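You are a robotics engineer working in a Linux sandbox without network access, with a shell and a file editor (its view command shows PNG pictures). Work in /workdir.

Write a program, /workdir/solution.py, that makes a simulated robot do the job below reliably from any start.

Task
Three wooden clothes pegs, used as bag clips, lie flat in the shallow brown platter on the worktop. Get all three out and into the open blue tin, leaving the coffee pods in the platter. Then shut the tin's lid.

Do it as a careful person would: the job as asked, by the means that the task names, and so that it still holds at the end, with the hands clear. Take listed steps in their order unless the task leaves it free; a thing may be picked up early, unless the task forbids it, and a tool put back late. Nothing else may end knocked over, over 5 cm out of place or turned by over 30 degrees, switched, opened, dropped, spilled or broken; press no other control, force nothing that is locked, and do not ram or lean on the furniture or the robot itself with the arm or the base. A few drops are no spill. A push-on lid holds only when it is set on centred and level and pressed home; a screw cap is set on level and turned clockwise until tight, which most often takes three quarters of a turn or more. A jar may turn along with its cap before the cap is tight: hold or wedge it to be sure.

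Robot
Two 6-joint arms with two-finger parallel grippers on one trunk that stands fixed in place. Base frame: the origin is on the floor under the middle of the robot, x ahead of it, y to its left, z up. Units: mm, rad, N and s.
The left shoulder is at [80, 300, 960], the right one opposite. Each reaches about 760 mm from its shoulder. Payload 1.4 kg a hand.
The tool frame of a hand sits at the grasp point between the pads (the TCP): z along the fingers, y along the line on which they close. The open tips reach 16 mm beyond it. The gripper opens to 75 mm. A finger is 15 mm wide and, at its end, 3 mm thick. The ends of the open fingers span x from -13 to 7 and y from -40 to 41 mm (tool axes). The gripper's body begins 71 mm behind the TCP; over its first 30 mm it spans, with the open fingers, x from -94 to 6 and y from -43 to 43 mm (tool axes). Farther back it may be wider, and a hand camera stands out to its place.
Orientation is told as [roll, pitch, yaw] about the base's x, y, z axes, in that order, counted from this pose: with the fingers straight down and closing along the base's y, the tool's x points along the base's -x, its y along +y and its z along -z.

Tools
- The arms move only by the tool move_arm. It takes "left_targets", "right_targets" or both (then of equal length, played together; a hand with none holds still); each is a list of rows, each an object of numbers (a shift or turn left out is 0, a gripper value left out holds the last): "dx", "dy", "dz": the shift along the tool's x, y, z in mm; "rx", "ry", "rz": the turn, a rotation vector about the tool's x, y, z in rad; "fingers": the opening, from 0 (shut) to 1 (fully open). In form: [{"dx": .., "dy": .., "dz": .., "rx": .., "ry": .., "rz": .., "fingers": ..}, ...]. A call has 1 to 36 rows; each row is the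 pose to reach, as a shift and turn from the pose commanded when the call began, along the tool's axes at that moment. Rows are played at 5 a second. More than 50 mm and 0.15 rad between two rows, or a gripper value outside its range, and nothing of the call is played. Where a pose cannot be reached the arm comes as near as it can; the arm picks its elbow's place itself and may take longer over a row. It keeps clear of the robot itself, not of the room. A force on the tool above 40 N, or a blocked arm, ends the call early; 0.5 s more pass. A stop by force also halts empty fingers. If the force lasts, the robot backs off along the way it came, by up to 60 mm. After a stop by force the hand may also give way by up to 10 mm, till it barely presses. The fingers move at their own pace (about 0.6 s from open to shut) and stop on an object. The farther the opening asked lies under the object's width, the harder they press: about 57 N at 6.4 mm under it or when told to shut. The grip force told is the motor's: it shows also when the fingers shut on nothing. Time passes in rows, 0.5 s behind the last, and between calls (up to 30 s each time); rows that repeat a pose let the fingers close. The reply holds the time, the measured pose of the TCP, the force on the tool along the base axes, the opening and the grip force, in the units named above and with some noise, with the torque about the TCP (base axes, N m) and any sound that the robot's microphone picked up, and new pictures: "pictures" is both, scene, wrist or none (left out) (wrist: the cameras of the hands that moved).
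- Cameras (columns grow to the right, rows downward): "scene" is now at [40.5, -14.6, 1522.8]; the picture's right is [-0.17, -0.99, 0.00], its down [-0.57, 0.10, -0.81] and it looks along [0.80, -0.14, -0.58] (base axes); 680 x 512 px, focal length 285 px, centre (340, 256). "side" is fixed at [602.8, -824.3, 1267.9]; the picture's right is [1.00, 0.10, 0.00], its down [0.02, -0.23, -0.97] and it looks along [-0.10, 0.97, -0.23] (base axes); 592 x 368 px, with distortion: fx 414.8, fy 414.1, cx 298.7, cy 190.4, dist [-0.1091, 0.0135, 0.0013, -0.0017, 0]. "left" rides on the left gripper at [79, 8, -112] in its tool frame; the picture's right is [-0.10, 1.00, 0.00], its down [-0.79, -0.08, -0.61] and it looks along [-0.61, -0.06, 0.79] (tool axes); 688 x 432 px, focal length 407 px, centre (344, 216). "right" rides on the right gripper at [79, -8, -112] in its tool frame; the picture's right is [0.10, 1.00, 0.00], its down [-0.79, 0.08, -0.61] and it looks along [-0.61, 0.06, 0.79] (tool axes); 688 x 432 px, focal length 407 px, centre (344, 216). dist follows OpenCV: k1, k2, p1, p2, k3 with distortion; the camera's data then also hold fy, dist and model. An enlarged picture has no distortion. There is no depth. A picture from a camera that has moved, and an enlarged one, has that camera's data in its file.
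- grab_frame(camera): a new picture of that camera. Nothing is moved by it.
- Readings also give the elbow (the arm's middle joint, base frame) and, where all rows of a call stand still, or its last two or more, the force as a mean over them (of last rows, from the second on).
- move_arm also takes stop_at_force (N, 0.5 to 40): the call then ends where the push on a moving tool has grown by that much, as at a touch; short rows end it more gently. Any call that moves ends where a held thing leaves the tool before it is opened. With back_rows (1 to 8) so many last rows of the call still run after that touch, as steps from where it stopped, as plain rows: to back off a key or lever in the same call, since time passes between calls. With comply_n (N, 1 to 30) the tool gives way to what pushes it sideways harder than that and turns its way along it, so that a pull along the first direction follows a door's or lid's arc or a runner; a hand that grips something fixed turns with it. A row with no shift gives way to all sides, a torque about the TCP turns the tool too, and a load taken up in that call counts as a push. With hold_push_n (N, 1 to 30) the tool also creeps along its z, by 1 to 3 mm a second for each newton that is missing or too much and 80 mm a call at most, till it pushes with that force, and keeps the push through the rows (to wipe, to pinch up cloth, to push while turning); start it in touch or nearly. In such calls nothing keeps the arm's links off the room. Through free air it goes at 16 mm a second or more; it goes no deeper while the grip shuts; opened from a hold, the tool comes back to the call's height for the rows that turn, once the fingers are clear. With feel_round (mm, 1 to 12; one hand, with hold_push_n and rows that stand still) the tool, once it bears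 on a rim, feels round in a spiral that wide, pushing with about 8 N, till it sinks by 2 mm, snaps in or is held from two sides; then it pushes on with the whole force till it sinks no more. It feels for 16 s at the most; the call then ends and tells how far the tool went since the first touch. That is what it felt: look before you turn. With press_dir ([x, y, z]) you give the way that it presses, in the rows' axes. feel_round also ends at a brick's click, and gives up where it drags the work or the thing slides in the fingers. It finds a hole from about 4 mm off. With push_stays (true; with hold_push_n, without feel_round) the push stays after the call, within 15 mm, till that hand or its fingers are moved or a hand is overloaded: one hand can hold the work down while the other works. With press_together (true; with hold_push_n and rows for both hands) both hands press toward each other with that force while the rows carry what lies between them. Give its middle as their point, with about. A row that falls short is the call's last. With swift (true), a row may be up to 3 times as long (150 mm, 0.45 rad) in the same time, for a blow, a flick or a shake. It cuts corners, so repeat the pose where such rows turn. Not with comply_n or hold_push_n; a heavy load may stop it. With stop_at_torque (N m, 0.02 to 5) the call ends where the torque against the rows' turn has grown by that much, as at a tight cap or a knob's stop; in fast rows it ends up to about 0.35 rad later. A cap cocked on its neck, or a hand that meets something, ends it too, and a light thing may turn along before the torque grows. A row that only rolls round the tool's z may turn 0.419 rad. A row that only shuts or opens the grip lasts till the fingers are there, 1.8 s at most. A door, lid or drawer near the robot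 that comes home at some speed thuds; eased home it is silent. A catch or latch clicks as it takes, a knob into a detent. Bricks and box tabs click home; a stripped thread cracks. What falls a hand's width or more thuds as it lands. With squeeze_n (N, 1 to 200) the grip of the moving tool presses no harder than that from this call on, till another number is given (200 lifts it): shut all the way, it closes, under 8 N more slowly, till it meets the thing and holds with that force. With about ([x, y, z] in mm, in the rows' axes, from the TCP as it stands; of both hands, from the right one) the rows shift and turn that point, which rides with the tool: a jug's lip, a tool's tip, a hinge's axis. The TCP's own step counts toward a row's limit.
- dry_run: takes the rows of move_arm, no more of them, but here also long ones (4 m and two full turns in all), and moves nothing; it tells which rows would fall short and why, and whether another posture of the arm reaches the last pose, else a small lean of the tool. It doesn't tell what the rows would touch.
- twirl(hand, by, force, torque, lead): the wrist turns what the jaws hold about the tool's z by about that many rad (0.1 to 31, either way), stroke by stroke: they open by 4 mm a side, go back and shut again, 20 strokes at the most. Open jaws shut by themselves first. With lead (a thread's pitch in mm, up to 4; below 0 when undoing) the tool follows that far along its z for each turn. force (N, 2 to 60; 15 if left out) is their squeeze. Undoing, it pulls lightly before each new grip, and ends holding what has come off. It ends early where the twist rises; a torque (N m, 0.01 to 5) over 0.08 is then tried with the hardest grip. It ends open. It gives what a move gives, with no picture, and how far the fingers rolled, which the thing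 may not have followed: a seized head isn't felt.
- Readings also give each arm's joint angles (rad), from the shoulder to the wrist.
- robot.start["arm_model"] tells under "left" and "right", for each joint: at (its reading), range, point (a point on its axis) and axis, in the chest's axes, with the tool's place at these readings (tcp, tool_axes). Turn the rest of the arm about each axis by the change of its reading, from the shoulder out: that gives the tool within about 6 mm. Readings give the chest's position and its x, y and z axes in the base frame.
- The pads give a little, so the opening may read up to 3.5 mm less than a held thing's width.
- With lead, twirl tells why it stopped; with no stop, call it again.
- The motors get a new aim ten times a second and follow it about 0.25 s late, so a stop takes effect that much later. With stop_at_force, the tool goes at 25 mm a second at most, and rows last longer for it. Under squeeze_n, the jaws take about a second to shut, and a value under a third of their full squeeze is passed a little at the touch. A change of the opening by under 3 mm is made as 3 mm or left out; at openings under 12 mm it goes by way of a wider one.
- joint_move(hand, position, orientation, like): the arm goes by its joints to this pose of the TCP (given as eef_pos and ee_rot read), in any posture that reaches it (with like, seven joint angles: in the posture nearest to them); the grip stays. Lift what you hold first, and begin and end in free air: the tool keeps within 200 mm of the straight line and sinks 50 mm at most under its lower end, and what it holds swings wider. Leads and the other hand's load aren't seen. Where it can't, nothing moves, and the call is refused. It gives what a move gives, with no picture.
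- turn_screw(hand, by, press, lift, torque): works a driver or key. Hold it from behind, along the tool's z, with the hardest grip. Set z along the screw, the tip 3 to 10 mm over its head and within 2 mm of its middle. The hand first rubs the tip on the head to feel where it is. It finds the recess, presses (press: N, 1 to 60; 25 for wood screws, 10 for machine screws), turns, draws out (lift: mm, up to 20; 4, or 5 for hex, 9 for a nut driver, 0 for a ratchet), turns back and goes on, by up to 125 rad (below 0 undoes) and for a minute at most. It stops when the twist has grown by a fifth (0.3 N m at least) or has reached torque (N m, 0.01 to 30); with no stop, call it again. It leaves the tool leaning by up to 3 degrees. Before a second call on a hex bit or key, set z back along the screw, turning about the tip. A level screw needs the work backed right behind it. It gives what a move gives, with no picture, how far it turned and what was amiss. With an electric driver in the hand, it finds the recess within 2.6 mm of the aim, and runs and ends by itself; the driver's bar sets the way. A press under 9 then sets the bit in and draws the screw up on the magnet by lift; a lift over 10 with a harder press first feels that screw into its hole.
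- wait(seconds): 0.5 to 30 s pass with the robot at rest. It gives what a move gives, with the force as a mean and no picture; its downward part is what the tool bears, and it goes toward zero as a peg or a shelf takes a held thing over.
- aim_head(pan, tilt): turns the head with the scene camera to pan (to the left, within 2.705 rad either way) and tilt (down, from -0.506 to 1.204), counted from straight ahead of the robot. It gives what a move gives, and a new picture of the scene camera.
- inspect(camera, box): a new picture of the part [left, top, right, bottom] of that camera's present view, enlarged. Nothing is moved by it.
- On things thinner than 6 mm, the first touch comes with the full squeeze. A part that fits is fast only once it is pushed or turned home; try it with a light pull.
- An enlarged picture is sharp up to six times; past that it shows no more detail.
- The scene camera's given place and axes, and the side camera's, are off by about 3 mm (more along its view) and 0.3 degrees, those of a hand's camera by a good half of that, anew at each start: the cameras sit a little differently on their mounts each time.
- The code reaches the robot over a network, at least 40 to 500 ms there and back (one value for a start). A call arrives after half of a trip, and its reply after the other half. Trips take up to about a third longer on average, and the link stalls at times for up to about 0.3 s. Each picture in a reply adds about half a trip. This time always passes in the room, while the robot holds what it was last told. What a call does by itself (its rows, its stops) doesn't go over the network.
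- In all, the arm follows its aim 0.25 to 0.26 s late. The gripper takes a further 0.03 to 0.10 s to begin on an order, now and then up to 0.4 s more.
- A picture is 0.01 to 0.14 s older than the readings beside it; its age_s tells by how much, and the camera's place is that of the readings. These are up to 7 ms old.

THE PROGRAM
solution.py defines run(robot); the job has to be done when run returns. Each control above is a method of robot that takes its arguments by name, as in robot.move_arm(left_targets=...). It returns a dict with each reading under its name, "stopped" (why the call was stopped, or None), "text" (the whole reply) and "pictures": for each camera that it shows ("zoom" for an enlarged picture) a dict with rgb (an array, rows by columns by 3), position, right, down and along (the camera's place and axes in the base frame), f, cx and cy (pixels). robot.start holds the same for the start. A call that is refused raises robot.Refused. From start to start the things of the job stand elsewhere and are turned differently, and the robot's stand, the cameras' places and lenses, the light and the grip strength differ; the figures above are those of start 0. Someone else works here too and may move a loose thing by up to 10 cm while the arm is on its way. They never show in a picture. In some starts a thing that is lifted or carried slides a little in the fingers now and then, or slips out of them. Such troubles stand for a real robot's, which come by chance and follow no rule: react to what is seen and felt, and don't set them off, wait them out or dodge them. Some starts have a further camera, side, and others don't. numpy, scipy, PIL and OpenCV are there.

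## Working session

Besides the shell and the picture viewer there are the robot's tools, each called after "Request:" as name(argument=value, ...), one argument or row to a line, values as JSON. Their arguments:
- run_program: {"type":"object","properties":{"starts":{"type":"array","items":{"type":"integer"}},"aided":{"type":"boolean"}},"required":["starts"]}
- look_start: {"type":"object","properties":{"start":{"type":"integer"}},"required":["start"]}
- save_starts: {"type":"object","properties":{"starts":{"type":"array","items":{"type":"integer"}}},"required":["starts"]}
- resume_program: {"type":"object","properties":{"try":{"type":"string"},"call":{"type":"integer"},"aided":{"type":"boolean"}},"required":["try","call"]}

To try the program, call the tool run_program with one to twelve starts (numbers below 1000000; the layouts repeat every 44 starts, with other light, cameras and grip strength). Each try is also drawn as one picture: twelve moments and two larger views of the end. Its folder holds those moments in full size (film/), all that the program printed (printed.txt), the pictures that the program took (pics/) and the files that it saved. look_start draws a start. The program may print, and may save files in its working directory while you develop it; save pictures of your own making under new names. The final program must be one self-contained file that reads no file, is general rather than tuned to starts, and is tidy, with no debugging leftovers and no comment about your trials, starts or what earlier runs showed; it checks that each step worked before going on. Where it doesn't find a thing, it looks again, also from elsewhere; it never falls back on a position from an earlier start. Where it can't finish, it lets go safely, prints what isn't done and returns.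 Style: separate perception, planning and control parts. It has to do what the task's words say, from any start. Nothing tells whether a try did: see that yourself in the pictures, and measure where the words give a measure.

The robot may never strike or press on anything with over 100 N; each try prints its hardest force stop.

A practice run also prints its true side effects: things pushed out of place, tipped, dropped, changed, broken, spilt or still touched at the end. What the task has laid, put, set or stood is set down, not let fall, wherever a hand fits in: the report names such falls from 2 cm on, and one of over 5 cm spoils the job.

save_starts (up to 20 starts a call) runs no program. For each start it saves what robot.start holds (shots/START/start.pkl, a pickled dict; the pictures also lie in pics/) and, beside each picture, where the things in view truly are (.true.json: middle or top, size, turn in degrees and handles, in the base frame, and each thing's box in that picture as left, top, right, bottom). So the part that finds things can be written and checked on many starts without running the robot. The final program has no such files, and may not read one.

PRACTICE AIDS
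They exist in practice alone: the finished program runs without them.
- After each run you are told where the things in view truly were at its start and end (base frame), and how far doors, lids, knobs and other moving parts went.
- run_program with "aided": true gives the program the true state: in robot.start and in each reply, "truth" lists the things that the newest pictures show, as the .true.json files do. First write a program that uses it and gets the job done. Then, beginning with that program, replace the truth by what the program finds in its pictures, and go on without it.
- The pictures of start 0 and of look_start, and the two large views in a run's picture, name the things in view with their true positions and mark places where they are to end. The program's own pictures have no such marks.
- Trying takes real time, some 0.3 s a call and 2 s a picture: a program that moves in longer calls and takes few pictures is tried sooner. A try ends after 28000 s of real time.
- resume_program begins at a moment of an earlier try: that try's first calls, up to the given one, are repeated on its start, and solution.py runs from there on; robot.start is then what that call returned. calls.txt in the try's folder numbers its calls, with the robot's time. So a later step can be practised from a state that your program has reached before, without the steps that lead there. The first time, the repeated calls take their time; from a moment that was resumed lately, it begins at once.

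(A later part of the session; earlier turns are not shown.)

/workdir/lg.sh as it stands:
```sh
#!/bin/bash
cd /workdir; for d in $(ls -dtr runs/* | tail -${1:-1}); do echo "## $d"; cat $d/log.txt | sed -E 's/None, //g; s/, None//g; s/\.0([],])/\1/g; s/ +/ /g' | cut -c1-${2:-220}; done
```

```bash
cd /workdir && ./lg.sh 1 200
```

```text
## runs/011_start30
1 ! 1 left hand out of reach, approached as far as the arm can: row 4 (row 4: the arm would meet the robot's body; short by 11.0 mm and 0.0 rad)
3 ! 2 right hand out of reach, approached as far as the arm can: row 4 (row 4: the arm would meet the robot's body; short by 7.0 mm and 0.0 rad)
Traceback (most recent call last):
 File "solution.py", line 1554, in run
 try: Job(R).run()
 ~~~~~~~~~~^^
 File "solution.py", line 1523, in run
 if self.step():
 ~~~~~~~~~^^
 File "solution.py", line 1508, in step
 self.rest(hand)
 ~~~~~~~~~^^^^^^
 File "solution.py", line 1394, in rest
 self.travel(hand, rest_stance(hand.arm), hand.opening)
 ~~~~~~~~~~~^^^^^^^^^^^^^^^^^^^^^^^^^^^^^^^^^^^^^^^^^^^
 File "solution.py", line 1387, in travel
 path = plan_transit(hand.arm, self.scene, hand.stance, goal, max(opening, hand.opening), held)
 File "solution.py", line 986, in plan_transit
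 x, cost = best_of(residuals, seeds, np.tile(STANCE_PROBE, 2), 3)
 ~~~~~~~^^^^^^^^^^^^^^^^^^^^^^^^^^^^^^^^^^^^^^^^^^^^^^^
 File "solution.py", line 841, in best_of
 costs = np.concatenate([(residuals(batch) ** 2).sum(1) for batch in np.array_split(seeds, 1 + len(seeds) // 100)])
 ~~~~~~~~~^^^^^^^
 File "solution.py", line 975, in residuals
 joints, body, outer = rooms(path)
 ~~~~~^^^^^^
 File "solution.py", line 968, in rooms
 return (*body_room(arm, scene, tcp, axes),
 ~~~~~~~~~^^^^^^^^^^^^^^^^^^^^^^^
 File "solution.py", line 821, in body_room
 scene.ground_distance(balls), scene.platter.wall_distance(balls), scene.appliance_distance(balls),
 ^^^^^^^^^^^^^^^^^^^^^
AttributeError: 'NoneType' object has no attribute 'ground_distance'
```

```bash
cd /workdir; cat build.sh lg.sh; wc -l dev/*.py; cat dev/a_model.py
```

```text
#!/bin/bash
cd /workdir; (cat dev/a_model.py; echo; echo; cat dev/b_see.py; echo; echo; cat dev/c_plan.py; echo; echo; cat dev/d_hand.py dev/e_job.py dev/x_log.py) > solution.py; python3 -m py_compile solution.py
#!/bin/bash
cd /workdir; for d in $(ls -dtr runs/* | tail -${1:-1}); do echo "## $d"; cat $d/log.txt | sed -E 's/None, //g; s/, None//g; s/\.0([],])/\1/g; s/ +/ /g' | cut -c1-${2:-220}; done
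  391 dev/a_model.py
  383 dev/b_see.py
  364 dev/c_plan.py
   21 dev/common.py
  138 dev/d_hand.py
  244 dev/e_job.py
   79 dev/kin.py
   31 dev/x_log.py
   41 dev/x_main.py
   29 dev/x_truth.py
 1721 total
"""Put the three clothes pegs from the platter into the blue tin and shut its lid.

Parts: geometry (shapes and kinematics), perception (pictures to poses),
planning (poses to paths) and control (paths to motion, and the job itself).
Lengths are in mm and angles in rad, in the robot's base frame.
"""
from dataclasses import dataclass, field, replace

import cv2
import numpy as np
from scipy import ndimage, optimize
from scipy.spatial.transform import Rotation

# =============================================================================
# Geometry
# =============================================================================

UP = np.array([0.0, 0.0, 1.0])
TOOL_DOWN = np.diag([-1.0, 1.0, -1.0])   # tool axes when the fingers point straight down
TIP = np.array([-1.0, 0.0, 16.0])        # middle of the fingertips, tool frame
FULL_OPENING = 75.0
WORKTOP_Z = 880.0
PEG_COUNT = 3


def wrap(angle):
    return (angle + np.pi) % (2 * np.pi) - np.pi


def heading(angle):
    """Level unit vector(s) at an angle from the x axis."""
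    return np.stack([np.cos(angle), np.sin(angle), np.zeros_like(angle)], -1)


def turn(axis, angle):
    """Rotation matrices about the x (0), y (1) or z (2) axis."""
    angle = np.asarray(angle, float)
    i, j = (axis + 1) % 3, (axis + 2) % 3
    matrix = np.zeros(angle.shape + (3, 3))
    matrix[..., axis, axis] = 1.0
    matrix[..., i, i] = matrix[..., j, j] = np.cos(angle)
    matrix[..., j, i] = np.sin(angle)
    matrix[..., i, j] = -np.sin(angle)
    return matrix


def hinge(value):
    return np.maximum(value, 0.0)


def corner_distance(*gaps):
    """Signed distance to a convex corner, from the signed distances to its faces."""
    return np.sqrt(sum(hinge(gap) ** 2 for gap in gaps)) + np.minimum(np.maximum.reduce(gaps), 0.0)


def box_distance(points, centre, axes, half):
    gaps = np.abs((points - centre) @ axes) - half
    return corner_distance(gaps[..., 0], gaps[..., 1], gaps[..., 2])


def rounded_box(half, rounding, low, high):
    """Points round the top and the foot of an upright box or cylinder."""
    angles = (np.arange(24) + 0.5) * np.pi / 12
    ring = np.sign(heading(angles)) * np.append(np.subtract(half, rounding), 0.0) + rounding * heading(angles)
    return np.vstack([ring + UP * low, ring + UP * high])


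def minimise(residuals, start, probe, rounds=25):
    """Levenberg-Marquardt; residuals maps a batch of parameter rows to rows of residuals."""
    x = np.array(start, float)
    probe = np.broadcast_to(np.asarray(probe, float), x.shape)
    eye = np.eye(len(x))
    damping, cost = 1e-4, np.inf
    for _ in range(rounds):
        rows = residuals(np.vstack([x, x + eye * probe]))
        slopes = rows[1:] - rows[0]
        cost = rows[0] @ rows[0]
        dampings = damping * np.array([0.1, 1.0, 10.0, 100.0, 1e3, 1e4])
        steps = [np.linalg.solve(slopes @ slopes.T + d * eye, -slopes @ rows[0]) for d in dampings]
        trials = x + np.array(steps) * probe
        costs = (residuals(trials) ** 2).sum(1)
        best = np.argmin(costs)
        if costs[best] >= cost:
            break
        gain = cost - costs[best]
        x, cost, damping = trials[best], costs[best], max(dampings[best], 1e-8)
        if gain < 1e-3 * cost:
            break
    return x, cost


@dataclass(frozen=True)
class Peg:
    centre: np.ndarray
    axes: np.ndarray            # columns: toward the head, across, up

    HALF = np.array([36.0, 6.5, 5.0])
    JAW = np.array([(36.0, 0.5, 5.0), (36.0, 6.0, 5.0), (-36.0, 6.0, 5.0), (-36.0, 4.6, 5.0), (-4.0, 0.5, 5.0)])

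    @property
    def yaw(self):
        return np.arctan2(self.axes[1, 0], self.axes[0, 0])

    def distance(self, points):
        return box_distance(points, self.centre, self.axes, self.HALF)

    def outline(self):
        """Points along the four long edges."""
        grid = [(a, b, c) for a in np.linspace(-1, 1, 5) for b in (-1, 1) for c in (-1, 1)]
        return self.centre + (np.array(grid) * self.HALF) @ self.axes.T

    def faces(self):
        """Corners of the two wooden halves' top faces."""
        return [self.centre + (self.JAW * (1.0, side, 1.0)) @ self.axes.T for side in (-1.0, 1.0)]


@dataclass(frozen=True)
class Pod:
    xy: np.ndarray

    RADIUS = 20.0
    TOP = WORKTOP_Z + 29.0

    def outline(self):
        return np.append(self.xy, self.TOP) + self.RADIUS * heading(np.arange(24) * np.pi / 12)

    def distance(self, points):
        return corner_distance(np.linalg.norm(points[..., :2] - self.xy, axis=-1) - self.RADIUS,
                               points[..., 2] - self.TOP)


@dataclass(frozen=True)
class Platter:
    xy: np.ndarray

    RADIUS = 145.0
    FLAT_RADIUS = 97.0
    FLOOR = WORKTOP_Z + 6.0
    RIM = WORKTOP_Z + 38.0
    SLOPE = np.arctan2(RIM - FLOOR, RADIUS - FLAT_RADIUS)

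    def outline(self):
        """Points along the rim, inside its bright bevel."""
        return np.append(self.xy, self.RIM - 2.5) + (self.RADIUS - 2.0) * heading(np.arange(120) * np.pi / 60)

    def radius_of(self, points):
        return np.linalg.norm(points[..., :2] - self.xy, axis=-1)

    def surface(self, points):
        """Height of whatever a thing lies on there: the platter's inside or the worktop."""
        radius = self.radius_of(points)
        inside = self.FLOOR + hinge(radius - self.FLAT_RADIUS) * np.tan(self.SLOPE)
        return np.where(radius < self.RADIUS, inside, WORKTOP_Z)

    def wall_distance(self, points):
        """Distance to the sloping wall, a thin cone."""
        out, up = self.radius_of(points) - self.RADIUS, points[..., 2] - self.RIM
        along = out * np.cos(self.SLOPE) + up * np.sin(self.SLOPE)
        across = up * np.cos(self.SLOPE) - out * np.sin(self.SLOPE)
        return corner_distance(along, np.abs(across + 2.5) - 2.5)

    def lying_peg(self, xy, yaw):
        """A peg at rest there, with each end on whatever lies under it."""
        ends = np.append(xy, 0.0) + heading(yaw) * np.array([[-0.9], [0.9]]) * Peg.HALF[0]
        low, high = self.surface(ends)
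        slope = np.arctan2(high - low, 1.8 * Peg.HALF[0])
        return Peg(np.append(xy, (low + high) / 2 + Peg.HALF[2]), turn(2, yaw) @ turn(1, -slope))


@dataclass(frozen=True)
class Tin:
    xy: np.ndarray
    yaw: float                  # from the tin's middle toward its hinge
    lid: float                  # 0 is shut

    HALF = np.array([42.5, 47.5])
    ROUNDING = 7.0
    WALL = 2.0
    FLOOR = WORKTOP_Z + 3.0
    RIM = WORKTOP_Z + 115.0
    LID_OPEN = np.radians(105.0)
    LID_MIDDLE = np.array([46.5, 0.0, 4.0])     # lid frame: from the hinge, along it, outward
    LID_HALF = np.array([44.0, 48.5, 3.0])
    TAB_MIDDLE = np.array([97.0, 0.0, 4.0])
    TAB_HALF = np.array([8.0, 18.0, 2.0])
    BODY_POINTS = rounded_box(HALF, ROUNDING, WORKTOP_Z, RIM)
    LID_POINTS = LID_MIDDLE + rounded_box(LID_HALF[:2], 2.0, -LID_HALF[2], LID_HALF[2])
    TAB_POINTS = TAB_MIDDLE + rounded_box(TAB_HALF[:2], 1.0, -TAB_HALF[2], TAB_HALF[2])

    @property
    def pivot(self):
        return np.append(self.xy, self.RIM + 1.0) + 45.0 * heading(self.yaw)

    def lid_axes(self, angle=None):
        return turn(2, self.yaw + np.pi) @ turn(1, -(self.lid if angle is None else angle))

    def outlines(self):
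        """Points round the body, the lid and the lid's metal tab."""
        pivot, axes = self.pivot, self.lid_axes()
        return [np.append(self.xy, 0.0) + self.BODY_POINTS @ turn(2, self.yaw).T,
                pivot + self.LID_POINTS @ axes.T, pivot + self.TAB_POINTS @ axes.T]

    def plan_distance(self, points):
        """Signed level distance to the outside of the walls."""
        gaps = np.abs((points[..., :2] - self.xy) @ turn(2, self.yaw)[:2, :2]) - self.HALF + self.ROUNDING
        return corner_distance(gaps[..., 0], gaps[..., 1]) - self.ROUNDING

    def solid_distance(self, points):
        return corner_distance(self.plan_distance(points), points[..., 2] - self.RIM)

    def well_distance(self, points):
        """Room round points that have to stay inside the walls or above them."""
        return corner_distance(-self.plan_distance(points) - self.WALL, points[..., 2] - self.RIM)

    def lid_distance(self, points, angle=None):
        local = (points - self.pivot) @ self.lid_axes(angle)
        return np.minimum(box_distance(local, self.LID_MIDDLE, np.eye(3), self.LID_HALF),
                          box_distance(local, self.TAB_MIDDLE, np.eye(3), self.TAB_HALF))


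@dataclass(frozen=True)
class Worktop:
    inward: np.ndarray          # level unit vector from the front edge toward the wall
    edge: float                 # where the front edge lies along it

    FREE_STRIP = 265.0          # appliances stand behind a strip this deep

    def depth(self, points):
        return points[..., :2] @ self.inward - self.edge


@dataclass(frozen=True)
class Scene:
    worktop: Worktop
    platter: Platter
    tin: Tin
    pegs: list = field(default_factory=list)
    pods: list = field(default_factory=list)

    def without(self, peg):
        return replace(self, pegs=[other for other in self.pegs if other is not peg])

    def ground_distance(self, points):
        in_platter = self.platter.radius_of(points) < Platter.FLAT_RADIUS + 8.0
        level = np.where(in_platter, Platter.FLOOR, WORKTOP_Z)
        return corner_distance(points[..., 2] - level, -self.worktop.depth(points))

    def appliance_distance(self, points):
        return corner_distance(Worktop.FREE_STRIP - self.worktop.depth(points),
                               Platter.RADIUS + 15.0 - self.platter.radius_of(points))

    def small_things_distance(self, points):
        distance = np.full(points.shape[:-1], 100.0)
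        low = points[..., 2] < Pod.TOP + 35.0
        if low.any() and (self.pegs or self.pods):
            distance[low] = np.minimum.reduce([thing.distance(points[low]) for thing in self.pegs + self.pods])
        return distance


def tool_pose(grip):
    """TCP and tool axes for rows of (fingertip x, y, z, azimuth, tilt, lean).

    The fingers are tilted from straight down toward the azimuth, about the line on which
    they close; lean raises that line from level.
    """
    grip = np.asarray(grip, float)
    axes = turn(2, grip[..., 3]) @ turn(0, grip[..., 5]) @ turn(1, -grip[..., 4]) @ TOOL_DOWN
    return grip[..., :3] - axes @ TIP, axes


def finger_points(opening):
    """Points on the outside of the two wedge-shaped fingers, tool frame."""
    slope = [(16, -8), (8, -15), (0, -22), (-8, -29), (-16, -36), (-24, -43), (-32, -51),
             (-40, -59), (-48, -70), (-54, -82), (-61, -101), (-71, -102), (-80, -102)]
    points = []
    for z, back in slope:
        outer = opening / 2 + 3.0 + 21.0 * min(1.0, (16.0 - z) / 68.0)
        for x in np.linspace(7.0, back, 2 + int((7.0 - back) / 45.0)):
            points += [(x, outer, z), (x, -outer, z)]
        if z > -60 and opening < 20.0:
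            points += [(7.0, 0.0, z), (back, 0.0, z)]
    return np.array(points)


def carried(points, tcp, axes):
    """Tool-frame points in the base frame, for one pose or a batch of them."""
    return tcp[..., None, :] + points @ np.swapaxes(axes, -1, -2)


def wrist_angles(axes, swivel):
    """Pitch from straight down, sideways swing and roll of a tool, in the arm's plane."""
    local = turn(2, -swivel) @ axes
    pitch = np.arctan2(local[..., 0, 2], -local[..., 2, 2])
    cos, sin = np.cos(pitch), np.sin(pitch)
    roll = np.arctan2(local[..., 0, 1] * cos + local[..., 2, 1] * sin,
                      -local[..., 0, 0] * cos - local[..., 2, 0] * sin)
    return pitch, np.arcsin(np.clip(local[..., 1, 2], -1.0, 1.0)), roll


def read_pose(reply, hand):
    """TCP and tool axes as the motors read them."""
    axes = Rotation.from_euler("xyz", reply[hand + "_ee_rot"]).as_matrix() @ TOOL_DOWN
    return np.array(reply[hand + "_eef_pos"], float), axes


class ArmModel:
    """Closed-form kinematics of one arm, and balls that cover its hand, wrist and forearm.

    A stance is a row (fingertip x, y, z, pitch, swing, roll) that tells where the hand truly is.
    shift and twist hold how far the true hand was last seen from where the motors read it.
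    """

    def __init__(self, start, hand):
        model = start["arm_model"][hand]
        chest, chest_axes = np.array(start["chest position"]), np.array(start["chest axes"])
        points = chest + np.array(model["point"]) @ chest_axes
        roll_axis = np.array(model["axis"][6]) @ chest_axes
        tcp = chest + np.array(model["tcp"]) @ chest_axes
        wrist = points[6] + roll_axis * ((points[5] - points[6]) @ roll_axis)
        upper, fore = points[3] - points[1], points[4] - points[3]
        self.hand = hand
        self.side = 1.0 if hand == "left" else -1.0
        self.shift, self.twist = np.zeros(3), np.eye(3)
        self.base = np.append(points[0][:2], points[1][2])
        self.offset = np.linalg.norm(points[1] - self.base)
        self.upper, self.fore = np.linalg.norm(upper), np.linalg.norm(fore)
        self.link = np.linalg.norm(wrist - points[4])
        self.wrist = np.array(model["tool_axes"]) @ chest_axes @ (wrist - tcp)
        self.crank = model["at"][3] - np.arccos(upper @ fore / self.upper / self.fore)
        ranges = np.array(model["range"])[[1, 3, 4, 5, 6]]
        ranges[3] -= ranges[3].mean()
        self.low, self.high = ranges.T
        plate = [(x, y, -91, 11) for x in (-83, -57, -31, -5) for y in (-32, -11, 11, 32)
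                 if x in (-83, -5) or abs(y) > 20]
        motor = [(-44, 0, -120, 30), (-44, 0, -143, 32), (-87, 0, -112, 20), (*self.wrist, 46)]
        camera = [(x, self.side * x / 10, -122, 8) for x in (-4, 14, 32, 50, 66)] + [(86, self.side * 9, -122, 20)]
        self.balls = np.array(plate + motor + camera, float)
        self.radii = np.append(self.balls[:, 3], [44.0, 40.0, 40.0, 40.0, 40.0])
        picture, (tcp, axes) = start["pictures"][hand], read_pose(start, hand)
        self.eye = (np.array(picture["position"]) - tcp) @ axes
        self.eye_axes = axes.T @ np.array([picture[name] for name in ("right", "down", "along")]).T
        self.eye_field = np.array([picture["cx"], picture["cy"]]) / picture["f"]

    def bearing(self, point):
        return np.arctan2(point[..., 1] - self.base[1], point[..., 0] - self.base[0])

    def pose(self, stance):
        stance = np.asarray(stance, float)
        axes = (turn(2, self.bearing(stance)) @ turn(1, -stance[..., 3]) @ turn(0, stance[..., 4])
                @ TOOL_DOWN @ turn(2, stance[..., 5]))
        return stance[..., :3] - axes @ TIP, axes

    def stance(self, tcp, axes):
        tip = tcp + axes @ TIP
        return np.concatenate([tip, np.stack(wrist_angles(axes, self.bearing(tip)), -1)], -1)

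    def as_read(self, tcp, axes):
        read = self.twist.T @ axes
        return tcp + (axes - read) @ TIP - self.shift, read

    def as_true(self, tcp, axes):
        true = self.twist @ axes
        return tcp + (axes - true) @ TIP + self.shift, true

    def in_picture(self, tcp, axes, points):
        """Where points lie in the hand's picture, from -1 to 1 across and down, for a batch of poses."""
        local = ((points - tcp[:, None]) @ axes - self.eye) @ self.eye_axes
        return local[..., :2] / np.maximum(local[..., 2:], 30.0) / self.eye_field

    def posture(self, tcp, axes):
        """Room to the joints' ends and to full stretch (about mm at the hand), and the balls' middles."""
        read_tcp, read_axes = self.as_read(tcp, axes)
        wrist = read_tcp + read_axes @ self.wrist
        swivel = self.bearing(wrist)
        pitch, swing, roll = wrist_angles(read_axes, swivel)
        out = np.linalg.norm((wrist - self.base)[..., :2], axis=-1) - self.offset - self.link * np.sin(pitch)
        up = wrist[..., 2] - self.base[2] + self.link * np.cos(pitch)
        span = np.hypot(out, up)
        bend = np.arccos(np.clip((span ** 2 - self.upper ** 2 - self.fore ** 2) / (2 * self.upper * self.fore), -1, 1))
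        shoulder = np.arctan2(out, up) - np.arctan2(self.fore * np.sin(bend), self.upper + self.fore * np.cos(bend))
        elbow = bend + self.crank
        joints = np.stack([shoulder, elbow, np.pi - pitch - shoulder - elbow, swing, roll], -1)
        room = np.concatenate([np.minimum(joints - self.low, self.high - joints) * 150.0,
                               (self.upper + self.fore - span)[..., None]], -1)
        share = np.linspace(0.0, 0.8, 5)
        level = out[..., None] + (self.upper * np.sin(shoulder) - out)[..., None] * share
        height = up[..., None] + (self.upper * np.cos(shoulder) - up)[..., None] * share
        forearm = self.base + heading(swivel)[..., None, :] * (self.offset + level)[..., None] + UP * height[..., None]
        return room, np.concatenate([carried(self.balls[:, :3], tcp, axes), forearm], -2)
```

```bash
cd /workdir; cat dev/b_see.py
```

```text
# =============================================================================
# Perception
# =============================================================================

WORK_AREA = np.array([(250.0, -650.0), (1050.0, 650.0)])    # the part of the worktop's plane that is searched


class View:
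    """A picture, its camera, and a mask of the pixels that nothing is known to cover."""

    def __init__(self, picture, white=np.ones(3)):
        self.white = white      # the worktop's colour to this camera
        self.rgb = cv2.GaussianBlur(np.asarray(picture["rgb"], np.float32), (0, 0), 0.7)
        self.position = np.array(picture["position"], float)
        self.axes = np.array([picture[name] for name in ("right", "down", "along")], float).T
        self.focal = float(picture["f"])
        self.middle = np.array([picture["cx"], picture["cy"]]) - 0.5
        self.open = np.ones(self.rgb.shape[:2], bool)

    def correct(self, tip, shift, twist):
        """Move the camera along with the hand that carries it."""
        self.position, self.axes = tip + shift + twist @ (self.position - tip), twist @ self.axes

    def project(self, points):
        local = (points - self.position) @ self.axes
        return self.middle + self.focal * local[..., :2] / np.maximum(local[..., 2:], 15.0)

    def at_height(self, pixel, height):
        """Where a pixel's ray meets a level plane."""
        ray = self.axes @ np.append((pixel - self.middle) / self.focal, 1.0)
        return (self.position + ray * (height - self.position[2]) / min(ray[2], -0.01))[:2]

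    def silhouette(self, outlines, shrink=1):
        """Mask of convex things, each given by points round it."""
        mask = np.zeros(np.floor_divide(self.open.shape, shrink), np.uint8)
        for points in outlines:
            pixels = np.clip((self.project(points) + 0.5) / shrink - 0.5, -5e3, 5e3)
            cv2.fillConvexPoly(mask, cv2.convexHull(np.round(pixels * 16).astype(np.int32)), 1, shift=4)
        return mask

    def hide(self, outlines, margin=0):
        self.open = self.open & ~cv2.dilate(self.silhouette(outlines), np.ones((2 * margin + 1,) * 2)).astype(bool)

    def shows(self, points):
        """For each point, whether it is in the picture and uncovered."""
        column, row = np.moveaxis(np.round(self.project(points)).astype(int), -1, 0)
        height, width = self.open.shape
        inside = (column >= 0) & (column < width) & (row >= 0) & (row < height)
        return inside & self.open[np.clip(row, 0, height - 1), np.clip(column, 0, width - 1)]

    def sample(self, layer, points):
        """A layer's values at a grid of points; NaN where they don't show."""
        pixels = self.project(points).astype(np.float32)
        values = cv2.remap(np.asarray(layer, np.float32), pixels, None, cv2.INTER_LINEAR)
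        values[~self.shows(points)] = np.nan
        return values


class Evidence:
    """How much each pixel of a view speaks for (1) or against (-1) a kind of thing."""

    def __init__(self, view, layer, level, spread, shrink=1):
        """The thing is where the layer exceeds the level; its edges lie half way up the layer's steps."""
        self.view, self.shrink = view, shrink
        high, low = (ndimage.uniform_filter(pick(layer, 7), 5) for pick in (ndimage.maximum_filter, ndimage.minimum_filter))
        level = np.where((high > level) & (low < level) & (high - low > spread), (high + low) / 2, level)
        self.layer = np.clip((layer - level) / spread, -1.0, 1.0) * view.open
        size = tuple(np.floor_divide(layer.shape[::-1], shrink))
        self.small = cv2.resize(self.layer.astype(np.float32), size, interpolation=cv2.INTER_AREA)

    def score(self, outlines):
        """Pixels for, less pixels against, within the things' silhouette."""
        return float(self.small[self.view.silhouette(outlines, self.shrink).view(bool)].sum()) * self.shrink ** 2

    def agreement(self, outlines):
        """From 0 (none) to 1: how well the evidence changes sides along the part of a silhouette that shows."""
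        inside = self.view.silhouette(outlines)
        kernel = np.ones((2 * max(2, int(0.04 * np.sqrt(inside.sum()))) + 1,) * 2)
        bands = (inside > cv2.erode(inside, kernel), cv2.dilate(inside, kernel) > inside)
        inner, outer = (self.layer[band].sum() / max(100, self.view.open[band].sum()) for band in bands)
        return (inner - outer) / 2


def climb(score, start, steps, finest=0.1):
    """Nelder-Mead search for the highest score."""
    simplex = np.vstack([np.zeros(len(steps)), np.eye(len(steps))])
    result = optimize.minimize(lambda x: -score(start + x * steps), simplex[0], method="Nelder-Mead",
                               options=dict(initial_simplex=simplex, xatol=finest, fatol=np.inf, maxfev=150 * len(steps)))
    return start + result.x * steps, -result.fun


def grid(low, high, step, height):
    """Level grid of points; rows go along x and columns along y."""
    x, y = np.meshgrid(*(np.arange(a, b, step) for a, b in zip(low, high)), indexing="ij")
    return np.stack([x, y, np.full(x.shape, height)], -1)


def blue_evidence(view, shrink):
    """The tin's paint; its white label and black depths count as part of it."""
    red, _, blue = np.moveaxis(view.rgb, -1, 0)
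    layer = (blue - red) / (view.rgb.sum(-1) + 25.0)
    paint = np.percentile(layer[layer > 0.12], 60) if (layer > 0.12).sum() > 50 else 0.3
    enclosed = ndimage.binary_erosion(ndimage.binary_fill_holes(layer > 0.25 * paint), iterations=2)
    layer = np.where(enclosed, np.maximum(layer, 0.5 * paint), np.minimum(layer, paint))
    return Evidence(view, layer, 0.25 * paint, 0.25 * paint, shrink)


def fit_tin(evidence, tin, steps=(8.0, 8.0, 0.15, 0.15), finest=0.03):
    def made(x):
        return Tin(x[:2], wrap(x[2]), float(np.clip(x[3], 0.0, Tin.LID_OPEN)))

    x, score = climb(lambda x: evidence.score(made(x).outlines()[:2]), np.array([*tin.xy, tin.yaw, tin.lid]), np.array(steps), finest)
    return made(x), score


def blue_places(view):
    """Places in the work area where a blue patch is large enough to be the tin, largest first."""
    count, _, stats, centres = cv2.connectedComponentsWithStats((blue_evidence(view, 1).layer > 0).astype(np.uint8))
    places = []
    for index in 1 + np.argsort(-stats[1:, cv2.CC_STAT_AREA]):
        xy = view.at_height(centres[index], Tin.RIM - 30.0)
        size = np.sqrt(stats[index, cv2.CC_STAT_AREA]) * np.linalg.norm(np.append(xy, Tin.RIM) - view.position) / view.focal
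        if size > 45.0 and (xy > WORK_AREA[0]).all() and (xy < WORK_AREA[1]).all():
            places.append(xy)
    return places


def find_tin(view, before=None):
    """The tin, whichever way it is turned, or None."""
    places = blue_places(view)
    if not places:
        return None
    coarse = blue_evidence(view, 4 if view.focal > 500 else 1)
    seeds = [Tin(xy, yaw, lid) for xy in places[:2] for yaw in np.arange(8) * np.pi / 4 for lid in (Tin.LID_OPEN, 0.4)]
    fits = sorted((fit_tin(coarse, seed, (20.0, 20.0, 0.3, 0.1), 0.2) for seed in seeds), key=lambda fit: -fit[1])
    fine = blue_evidence(view, 2 if view.focal > 500 else 1)
    tin, _ = max((fit_tin(fine, tin) for tin, _ in fits[:3]), key=lambda fit: fit[1])
    if before is not None and tin.lid < 0.2:
        tin, _ = fit_tin(fine, replace(tin, yaw=before.yaw), (3.0, 3.0, 0.05, 0.05))
    DBG['tin'] = fine.agreement(tin.outlines()[:2])
    return tin if fine.agreement(tin.outlines()[:2]) > 0.5 else None


def worktop_colour(view, worktop=None):
    """The commonest light colour of the work area, or of its free strip once that is known."""
    points = grid(*WORK_AREA, 4.0, WORKTOP_Z)
    colours = view.sample(view.rgb, points)
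    usable = np.isfinite(colours[..., 0])
    if worktop is not None:
        usable &= np.abs(worktop.depth(points) / Worktop.FREE_STRIP - 0.5) < 0.4
    if usable.sum() < 100:
        return np.ones(3)
    colours = colours[usable]
    low, high = np.percentile(colours[:, 1], (60, 90))
    return np.median(colours[(colours[:, 1] >= low) & (colours[:, 1] <= high)], 0)


def rim_contrast(view, layer, outline, gap):
    """Mean rise of a layer outward across a round outline, over `gap` pixels; a covered part counts for a little."""
    pixels = view.project(outline)
    normals = (np.roll(pixels, 1, 0) - np.roll(pixels, -1, 0)) @ np.array([[0.0, 1.0], [-1.0, 0.0]])
    normals *= np.sign((normals * (pixels - pixels.mean(0))).sum()) / np.linalg.norm(normals, axis=1, keepdims=True)
    inner, outer = cv2.remap(layer, (pixels + gap / 2 * np.array([-normals, normals])).astype(np.float32), None, cv2.INTER_LINEAR)
    return np.where(view.shows(outline), np.tanh((outer - inner) / 0.5), 0.3).mean()


def lightness(view):
    return np.log(view.rgb[..., 0] + view.rgb[..., 1] + 20.0)


def platter_place(view):
    """Where the work area looks most like a dark disc with a light surround."""
    step = 4.0
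    points = grid(WORK_AREA[0] - 200.0, WORK_AREA[1] + 200.0, step, Platter.RIM)
    dark = np.nan_to_num(np.clip(3.0 - 6.7 * view.sample(view.rgb[..., 0], points) / worktop_colour(view)[0], -1.0, 1.0))
    radius = np.linalg.norm(grid((-180.0, -180.0), (181.0, 181.0), step, 0.0), axis=-1) - Platter.RADIUS
    disc, inner, outer = (cv2.filter2D(dark, -1, (ring / ring.sum()).astype(np.float32))
                          for ring in (radius < -20.0, np.abs(radius + 11.0) < 9.0, np.abs(radius - 11.0) < 9.0))
    within = ((points[..., :2] > WORK_AREA[0]) & (points[..., :2] < WORK_AREA[1])).all(-1)
    response = np.where(within, 0.5 * disc + inner - outer, -np.inf)
    DBG['place'] = response.max()
    return points[np.unravel_index(np.argmax(response), response.shape)][:2]


def find_platter(view, near):
    """The platter, whose middle is within a few centimetres of a place, or None."""
    layer = cv2.GaussianBlur(lightness(view), (0, 0), 1.0)
    gap = 5.0 * view.focal / np.linalg.norm(np.append(near, Platter.RIM) - view.position)
    xy = max(grid(near - 39.0, near + 40.0, 3.0, 0.0)[..., :2].reshape(-1, 2),
             key=lambda xy: rim_contrast(view, layer, Platter(xy).outline(), gap))
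    xy, contrast = climb(lambda xy: rim_contrast(view, layer, Platter(xy).outline(), gap), xy, np.full(2, 2.0))
    shown = view.shows(Platter(xy).outline()).mean()
    DBG['platter'] = (contrast, shown)
    return Platter(xy) if contrast > 0.42 and shown > 0.35 else None


def find_worktop(view, platter):
    """The front edge: the long line before the platter below which the light top ends."""
    underside = WORKTOP_Z - 30.0
    layer = np.log(view.rgb[..., 1] + view.rgb[..., 2] + 20.0)
    depths, spans = np.arange(-480.0, -Platter.RADIUS, 2.0), np.arange(-500.0, 500.0, 8.0)

    def best_step(angle):
        points = (np.append(platter.xy, underside) + depths[:, None, None] * heading(angle)
                  + spans[:, None] * heading(angle + np.pi / 2))
        values = view.sample(layer, points)
        steps = np.nan_to_num(np.clip(values[4:] - values[:-4], -0.4, 0.4)).mean(1)
        return steps.max(), depths[np.argmax(steps) + 2], angle

    _, _, angle = max(map(best_step, np.radians(np.arange(-70.0, 71.0, 1.0))))
    strength, depth, angle = max(map(best_step, angle + np.radians(np.arange(-1.0, 1.1, 0.2))))
    DBG['edge'] = strength
    return Worktop(heading(angle)[:2], platter.xy @ heading(angle)[:2] + depth) if strength > 0.1 else None


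def wood_layer(view):
    """High where a pixel is both light and orange, as the pegs are."""
    red, green, blue = np.moveaxis(view.rgb * (view.white[1] / view.white).astype(np.float32), -1, 0)
    return np.minimum(3.0 * (red - blue), 1.5 * green)


def peaks(response, points, least, apart):
    """Indices of a map's highest places, best first and well apart."""
    response, found = np.nan_to_num(response, nan=-np.inf), []
    while response.max() > least:
        found.append(np.unravel_index(np.argmax(response), response.shape))
        response = np.where(apart(points - points[found[-1]], found[-1]), response, -np.inf)
    return found


def masked_means(values, kernels):
    """Means of a map under each kernel; NaN where more than a little of it is covered."""
    shown = np.isfinite(values).astype(np.float32)
    values, means = np.nan_to_num(values), []
    for kernel in kernels:
        kernel = (kernel / kernel.sum()).astype(np.float32)
        share, total = (cv2.filter2D(part, -1, kernel, borderType=cv2.BORDER_CONSTANT) for part in (shown, values))
        means.append(np.where(share > 0.85, total / np.maximum(share, 0.85), np.nan))
    return means


def peg_evidence(view, pegs):
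    """Evidence for pegs that lie about where they are expected: half way from their ground to their wood."""
    layer = wood_layer(view)
    inside = view.silhouette([peg.outline() for peg in pegs])
    near = cv2.dilate(inside, np.ones((31, 31))).view(bool) & view.open
    ground, wood = np.percentile(layer[near], (25, 96)) if near.any() else (0.0, 200.0)
    spread = max(wood - ground, 30.0)
    return Evidence(view, layer, ground + 0.5 * spread, 0.25 * spread)


def find_pegs(view, platter, allowed, low, high):
    """Pegs that show whole between two corners: bars that are more like wood than all round them."""
    step = 1.5
    points = grid(low, high, step, 0.0)
    points[..., 2] = platter.surface(points) + 1.6 * Peg.HALF[2]
    values = np.log(hinge(view.sample(wood_layer(view), points)) + 40.0)
    offsets, yaws, responses = grid((-51.0, -51.0), (52.0, 52.0), step, 0.0), np.arange(24) * np.pi / 24, []
    for yaw in yaws:
        along, across = offsets @ heading(yaw), offsets @ heading(yaw + np.pi / 2)
        parts = [(np.abs(along - middle) < length) & (np.abs(across - side) < 4.0) for middle, side, length in
                 [(-22, 0, 11), (0, 0, 11), (22, 0, 11), (0, -16, 32), (0, 16, 32), (-46, 0, 5), (46, 0, 5)]]
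        means = masked_means(values, parts)
        responses.append(0.5 * (np.min(means[:3], 0) + np.mean(means[:3], 0))
                         - 0.7 * np.max(means[3:5], 0) - 0.3 * np.max(means[5:], 0))
    responses = np.nan_to_num(responses, nan=-1.0)
    best, response = yaws[responses.argmax(0)], np.where(allowed(points), responses.max(0), -1.0)

    def apart(shifts, index):
        return (np.abs(shifts @ heading(best[index])) > 55.0) | (np.abs(shifts @ heading(best[index] + np.pi / 2)) > 11.0)

    found = peaks(response, points, 0.3, apart)[:PEG_COUNT + 2]
    DBG['pegs'] = [response[index] for index in found]
    return [fit_peg(view, platter, points[index][:2], best[index]) for index in found]


def fit_peg(view, platter, xy, yaw, flips=(0.0, np.pi)):
    evidence = peg_evidence(view, [platter.lying_peg(xy, yaw)])
    fits = [climb(lambda x: evidence.score(platter.lying_peg(x[:2], x[2]).faces()), np.append(xy, yaw + flip),
                  np.array([3.0, 3.0, 0.06])) for flip in flips]
    x, _ = max(fits, key=lambda fit: fit[1])
    return platter.lying_peg(x[:2], x[2])


def find_pods(view, platter):
    """Pods in the platter: dull orange discs with a clear edge."""
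    step = 1.5
    points = grid(platter.xy - Platter.RADIUS, platter.xy + Platter.RADIUS, step, Pod.TOP)
    values = np.log(hinge(view.sample(wood_layer(view), points)) + 15.0)
    offsets = grid((-30.0, -30.0), (31.0, 31.0), step, 0.0)
    edge = np.linalg.norm(offsets, axis=-1) - Pod.RADIUS
    sector = np.floor(np.arctan2(offsets[..., 1], offsets[..., 0]) / (np.pi / 4)) % 8
    inner, outer = (np.array(masked_means(values, [(np.abs(edge - middle) < 1.8) & (sector == k) for k in range(8)]))
                    for middle in (-3.0, 3.0))
    response = np.tanh((inner - outer) / 0.2).mean(0) - 2.0 * inner.std(0)
    response[platter.radius_of(points) > Platter.FLAT_RADIUS + 15.0] = np.nan
    found = peaks(response, points, 0.55, lambda shifts, _: np.linalg.norm(shifts, axis=-1) > 1.8 * Pod.RADIUS)
    DBG['pods'] = [response[index] for index in found]
    return [Pod(points[index][:2]) for index in found]


def sight_hand(view, tip, score):
    """The shift and twist of the hand, from its reading, that make its camera's picture agree best with the scene.

    score takes a function that brings points of the scene into the frame of the reading.
    """
    usual = np.array([6.5, 6.5, 7.5, 0.045, 0.045, 0.045])

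    def gain(x):
        twist = Rotation.from_rotvec(x[3:] * usual[3:]).as_matrix()
        return score(lambda points: tip + (points - tip - x[:3] * usual[:3]) @ twist) - 40.0 * x @ x

    result = optimize.differential_evolution(lambda x: -gain(x), [(-3.5, 3.5)] * 6, popsize=10, maxiter=70, tol=0.0,
                                             recombination=0.9, polish=False, seed=0, x0=np.zeros(6))
    DBG['sight'] = (gain(np.zeros(6)), -result.fun)
    return result.x[:3] * usual[:3], Rotation.from_rotvec(result.x[3:] * usual[3:]).as_matrix()


def tin_score(view, tin):
    evidence, outlines = blue_evidence(view, 2), tin.outlines()[:2]
    return lambda bring: evidence.score([bring(points) for points in outlines])


def platter_score(view, scene):
    """Agreement of a picture with the platter's rim, the pods and the pegs."""
    light, wood = (cv2.GaussianBlur(layer, (0, 0), 1.5) for layer in (lightness(view), -np.log(hinge(wood_layer(view)) + 15.0)))
    evidence = peg_evidence(view, scene.pegs) if scene.pegs else None
    faces, rim, pods = [face for peg in scene.pegs for face in peg.faces()], scene.platter.outline(), [pod.outline() for pod in scene.pods]

    def score(bring):
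        return (3000.0 * rim_contrast(view, light, bring(rim), 6.0)
                + sum(400.0 * rim_contrast(view, wood, bring(pod), 5.0) for pod in pods)
                + (evidence.score([bring(face) for face in faces]) if faces else 0.0))
    return score


def hand_outlines(tcp, axes, opening):
    """The two fingers and the gripper's body, as its own camera sees them."""
    points = finger_points(opening)
    parts = [np.vstack([side, side * (1.0, 0.0, 1.0) + (0.0, sign * opening / 2, 0.0)])
             for sign in (-1.0, 1.0) for side in [points[points[:, 1] * sign > 0.0]]]
    body = np.array([(x, y, z) for x in (-100.0, 10.0) for y in (-62.0, 62.0) for z in (-85.0, -58.0)])
    return [carried(part, tcp, axes) for part in (*parts, body)]


def confirm_peg(view, platter, peg):
    """The peg as a close view shows it, or None if it doesn't lie about there."""
    seen = fit_peg(view, platter, peg.centre[:2], peg.yaw, (0.0,))
    agreement = peg_evidence(view, [seen]).agreement(seen.faces())
    log('  confirm', round(agreement, 2), seen.centre - peg.centre)
    return seen if agreement > 0.3 and np.linalg.norm(seen.centre - peg.centre) < 15.0 else None


def updated(scene, view, in_platter):
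    """The scene with the small things that a view shows, in the platter or else on the worktop; hidden ones are kept."""
    platter = scene.platter

    def within(points):
        if in_platter:
            return platter.radius_of(points) < Platter.RADIUS - 20.0
        return (platter.radius_of(points) > Platter.RADIUS) & (np.abs(scene.worktop.depth(points) - 115.0) < 125.0)

    reach = Platter.RADIUS + 40.0 if in_platter else 480.0
    pegs = find_pegs(view, platter, within, platter.xy - reach, platter.xy + reach)
    if pegs: log('   found', in_platter, np.round(DBG['pegs'], 2).tolist())
    pegs += [old for old in scene.pegs if all(np.linalg.norm(old.centre - new.centre) > 18.0 for new in pegs)
             and not (within(old.centre) and view.shows(old.centre + (old.outline() - old.centre) * 1.5).all())]
    pods = find_pods(view, platter) if in_platter else []
    pods += [old for old in scene.pods if all(np.linalg.norm(old.xy - new.xy) > Pod.RADIUS for new in pods)
             and not (in_platter and view.shows(old.outline() + 0.4 * (old.outline() - old.outline().mean(0))).all())]
    return replace(scene, pegs=pegs, pods=pods)


def blind_spots(scene, views):
    """Middles of the patches of the platter, and then of the worktop, that the views miss."""
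    points = grid(scene.platter.xy - 330.0, scene.platter.xy + 330.0, 10.0, 0.0)
    points[..., 2] = scene.platter.surface(points) + Peg.HALF[2]
    missed = ~np.any([view.shows(points) for view in views], 0) & (scene.tin.plan_distance(points) > 0.0)
    radius, depth = scene.platter.radius_of(points), scene.worktop.depth(points)
    patches = [missed & (radius < Platter.FLAT_RADIUS + 20.0),
               missed & (radius > Platter.RADIUS) & (depth > 0.0) & (depth < Worktop.FREE_STRIP)
               & (scene.tin.plan_distance(points) < 200.0)]
    return [points[patch].mean(0) for patch in patches if patch.any()]
```

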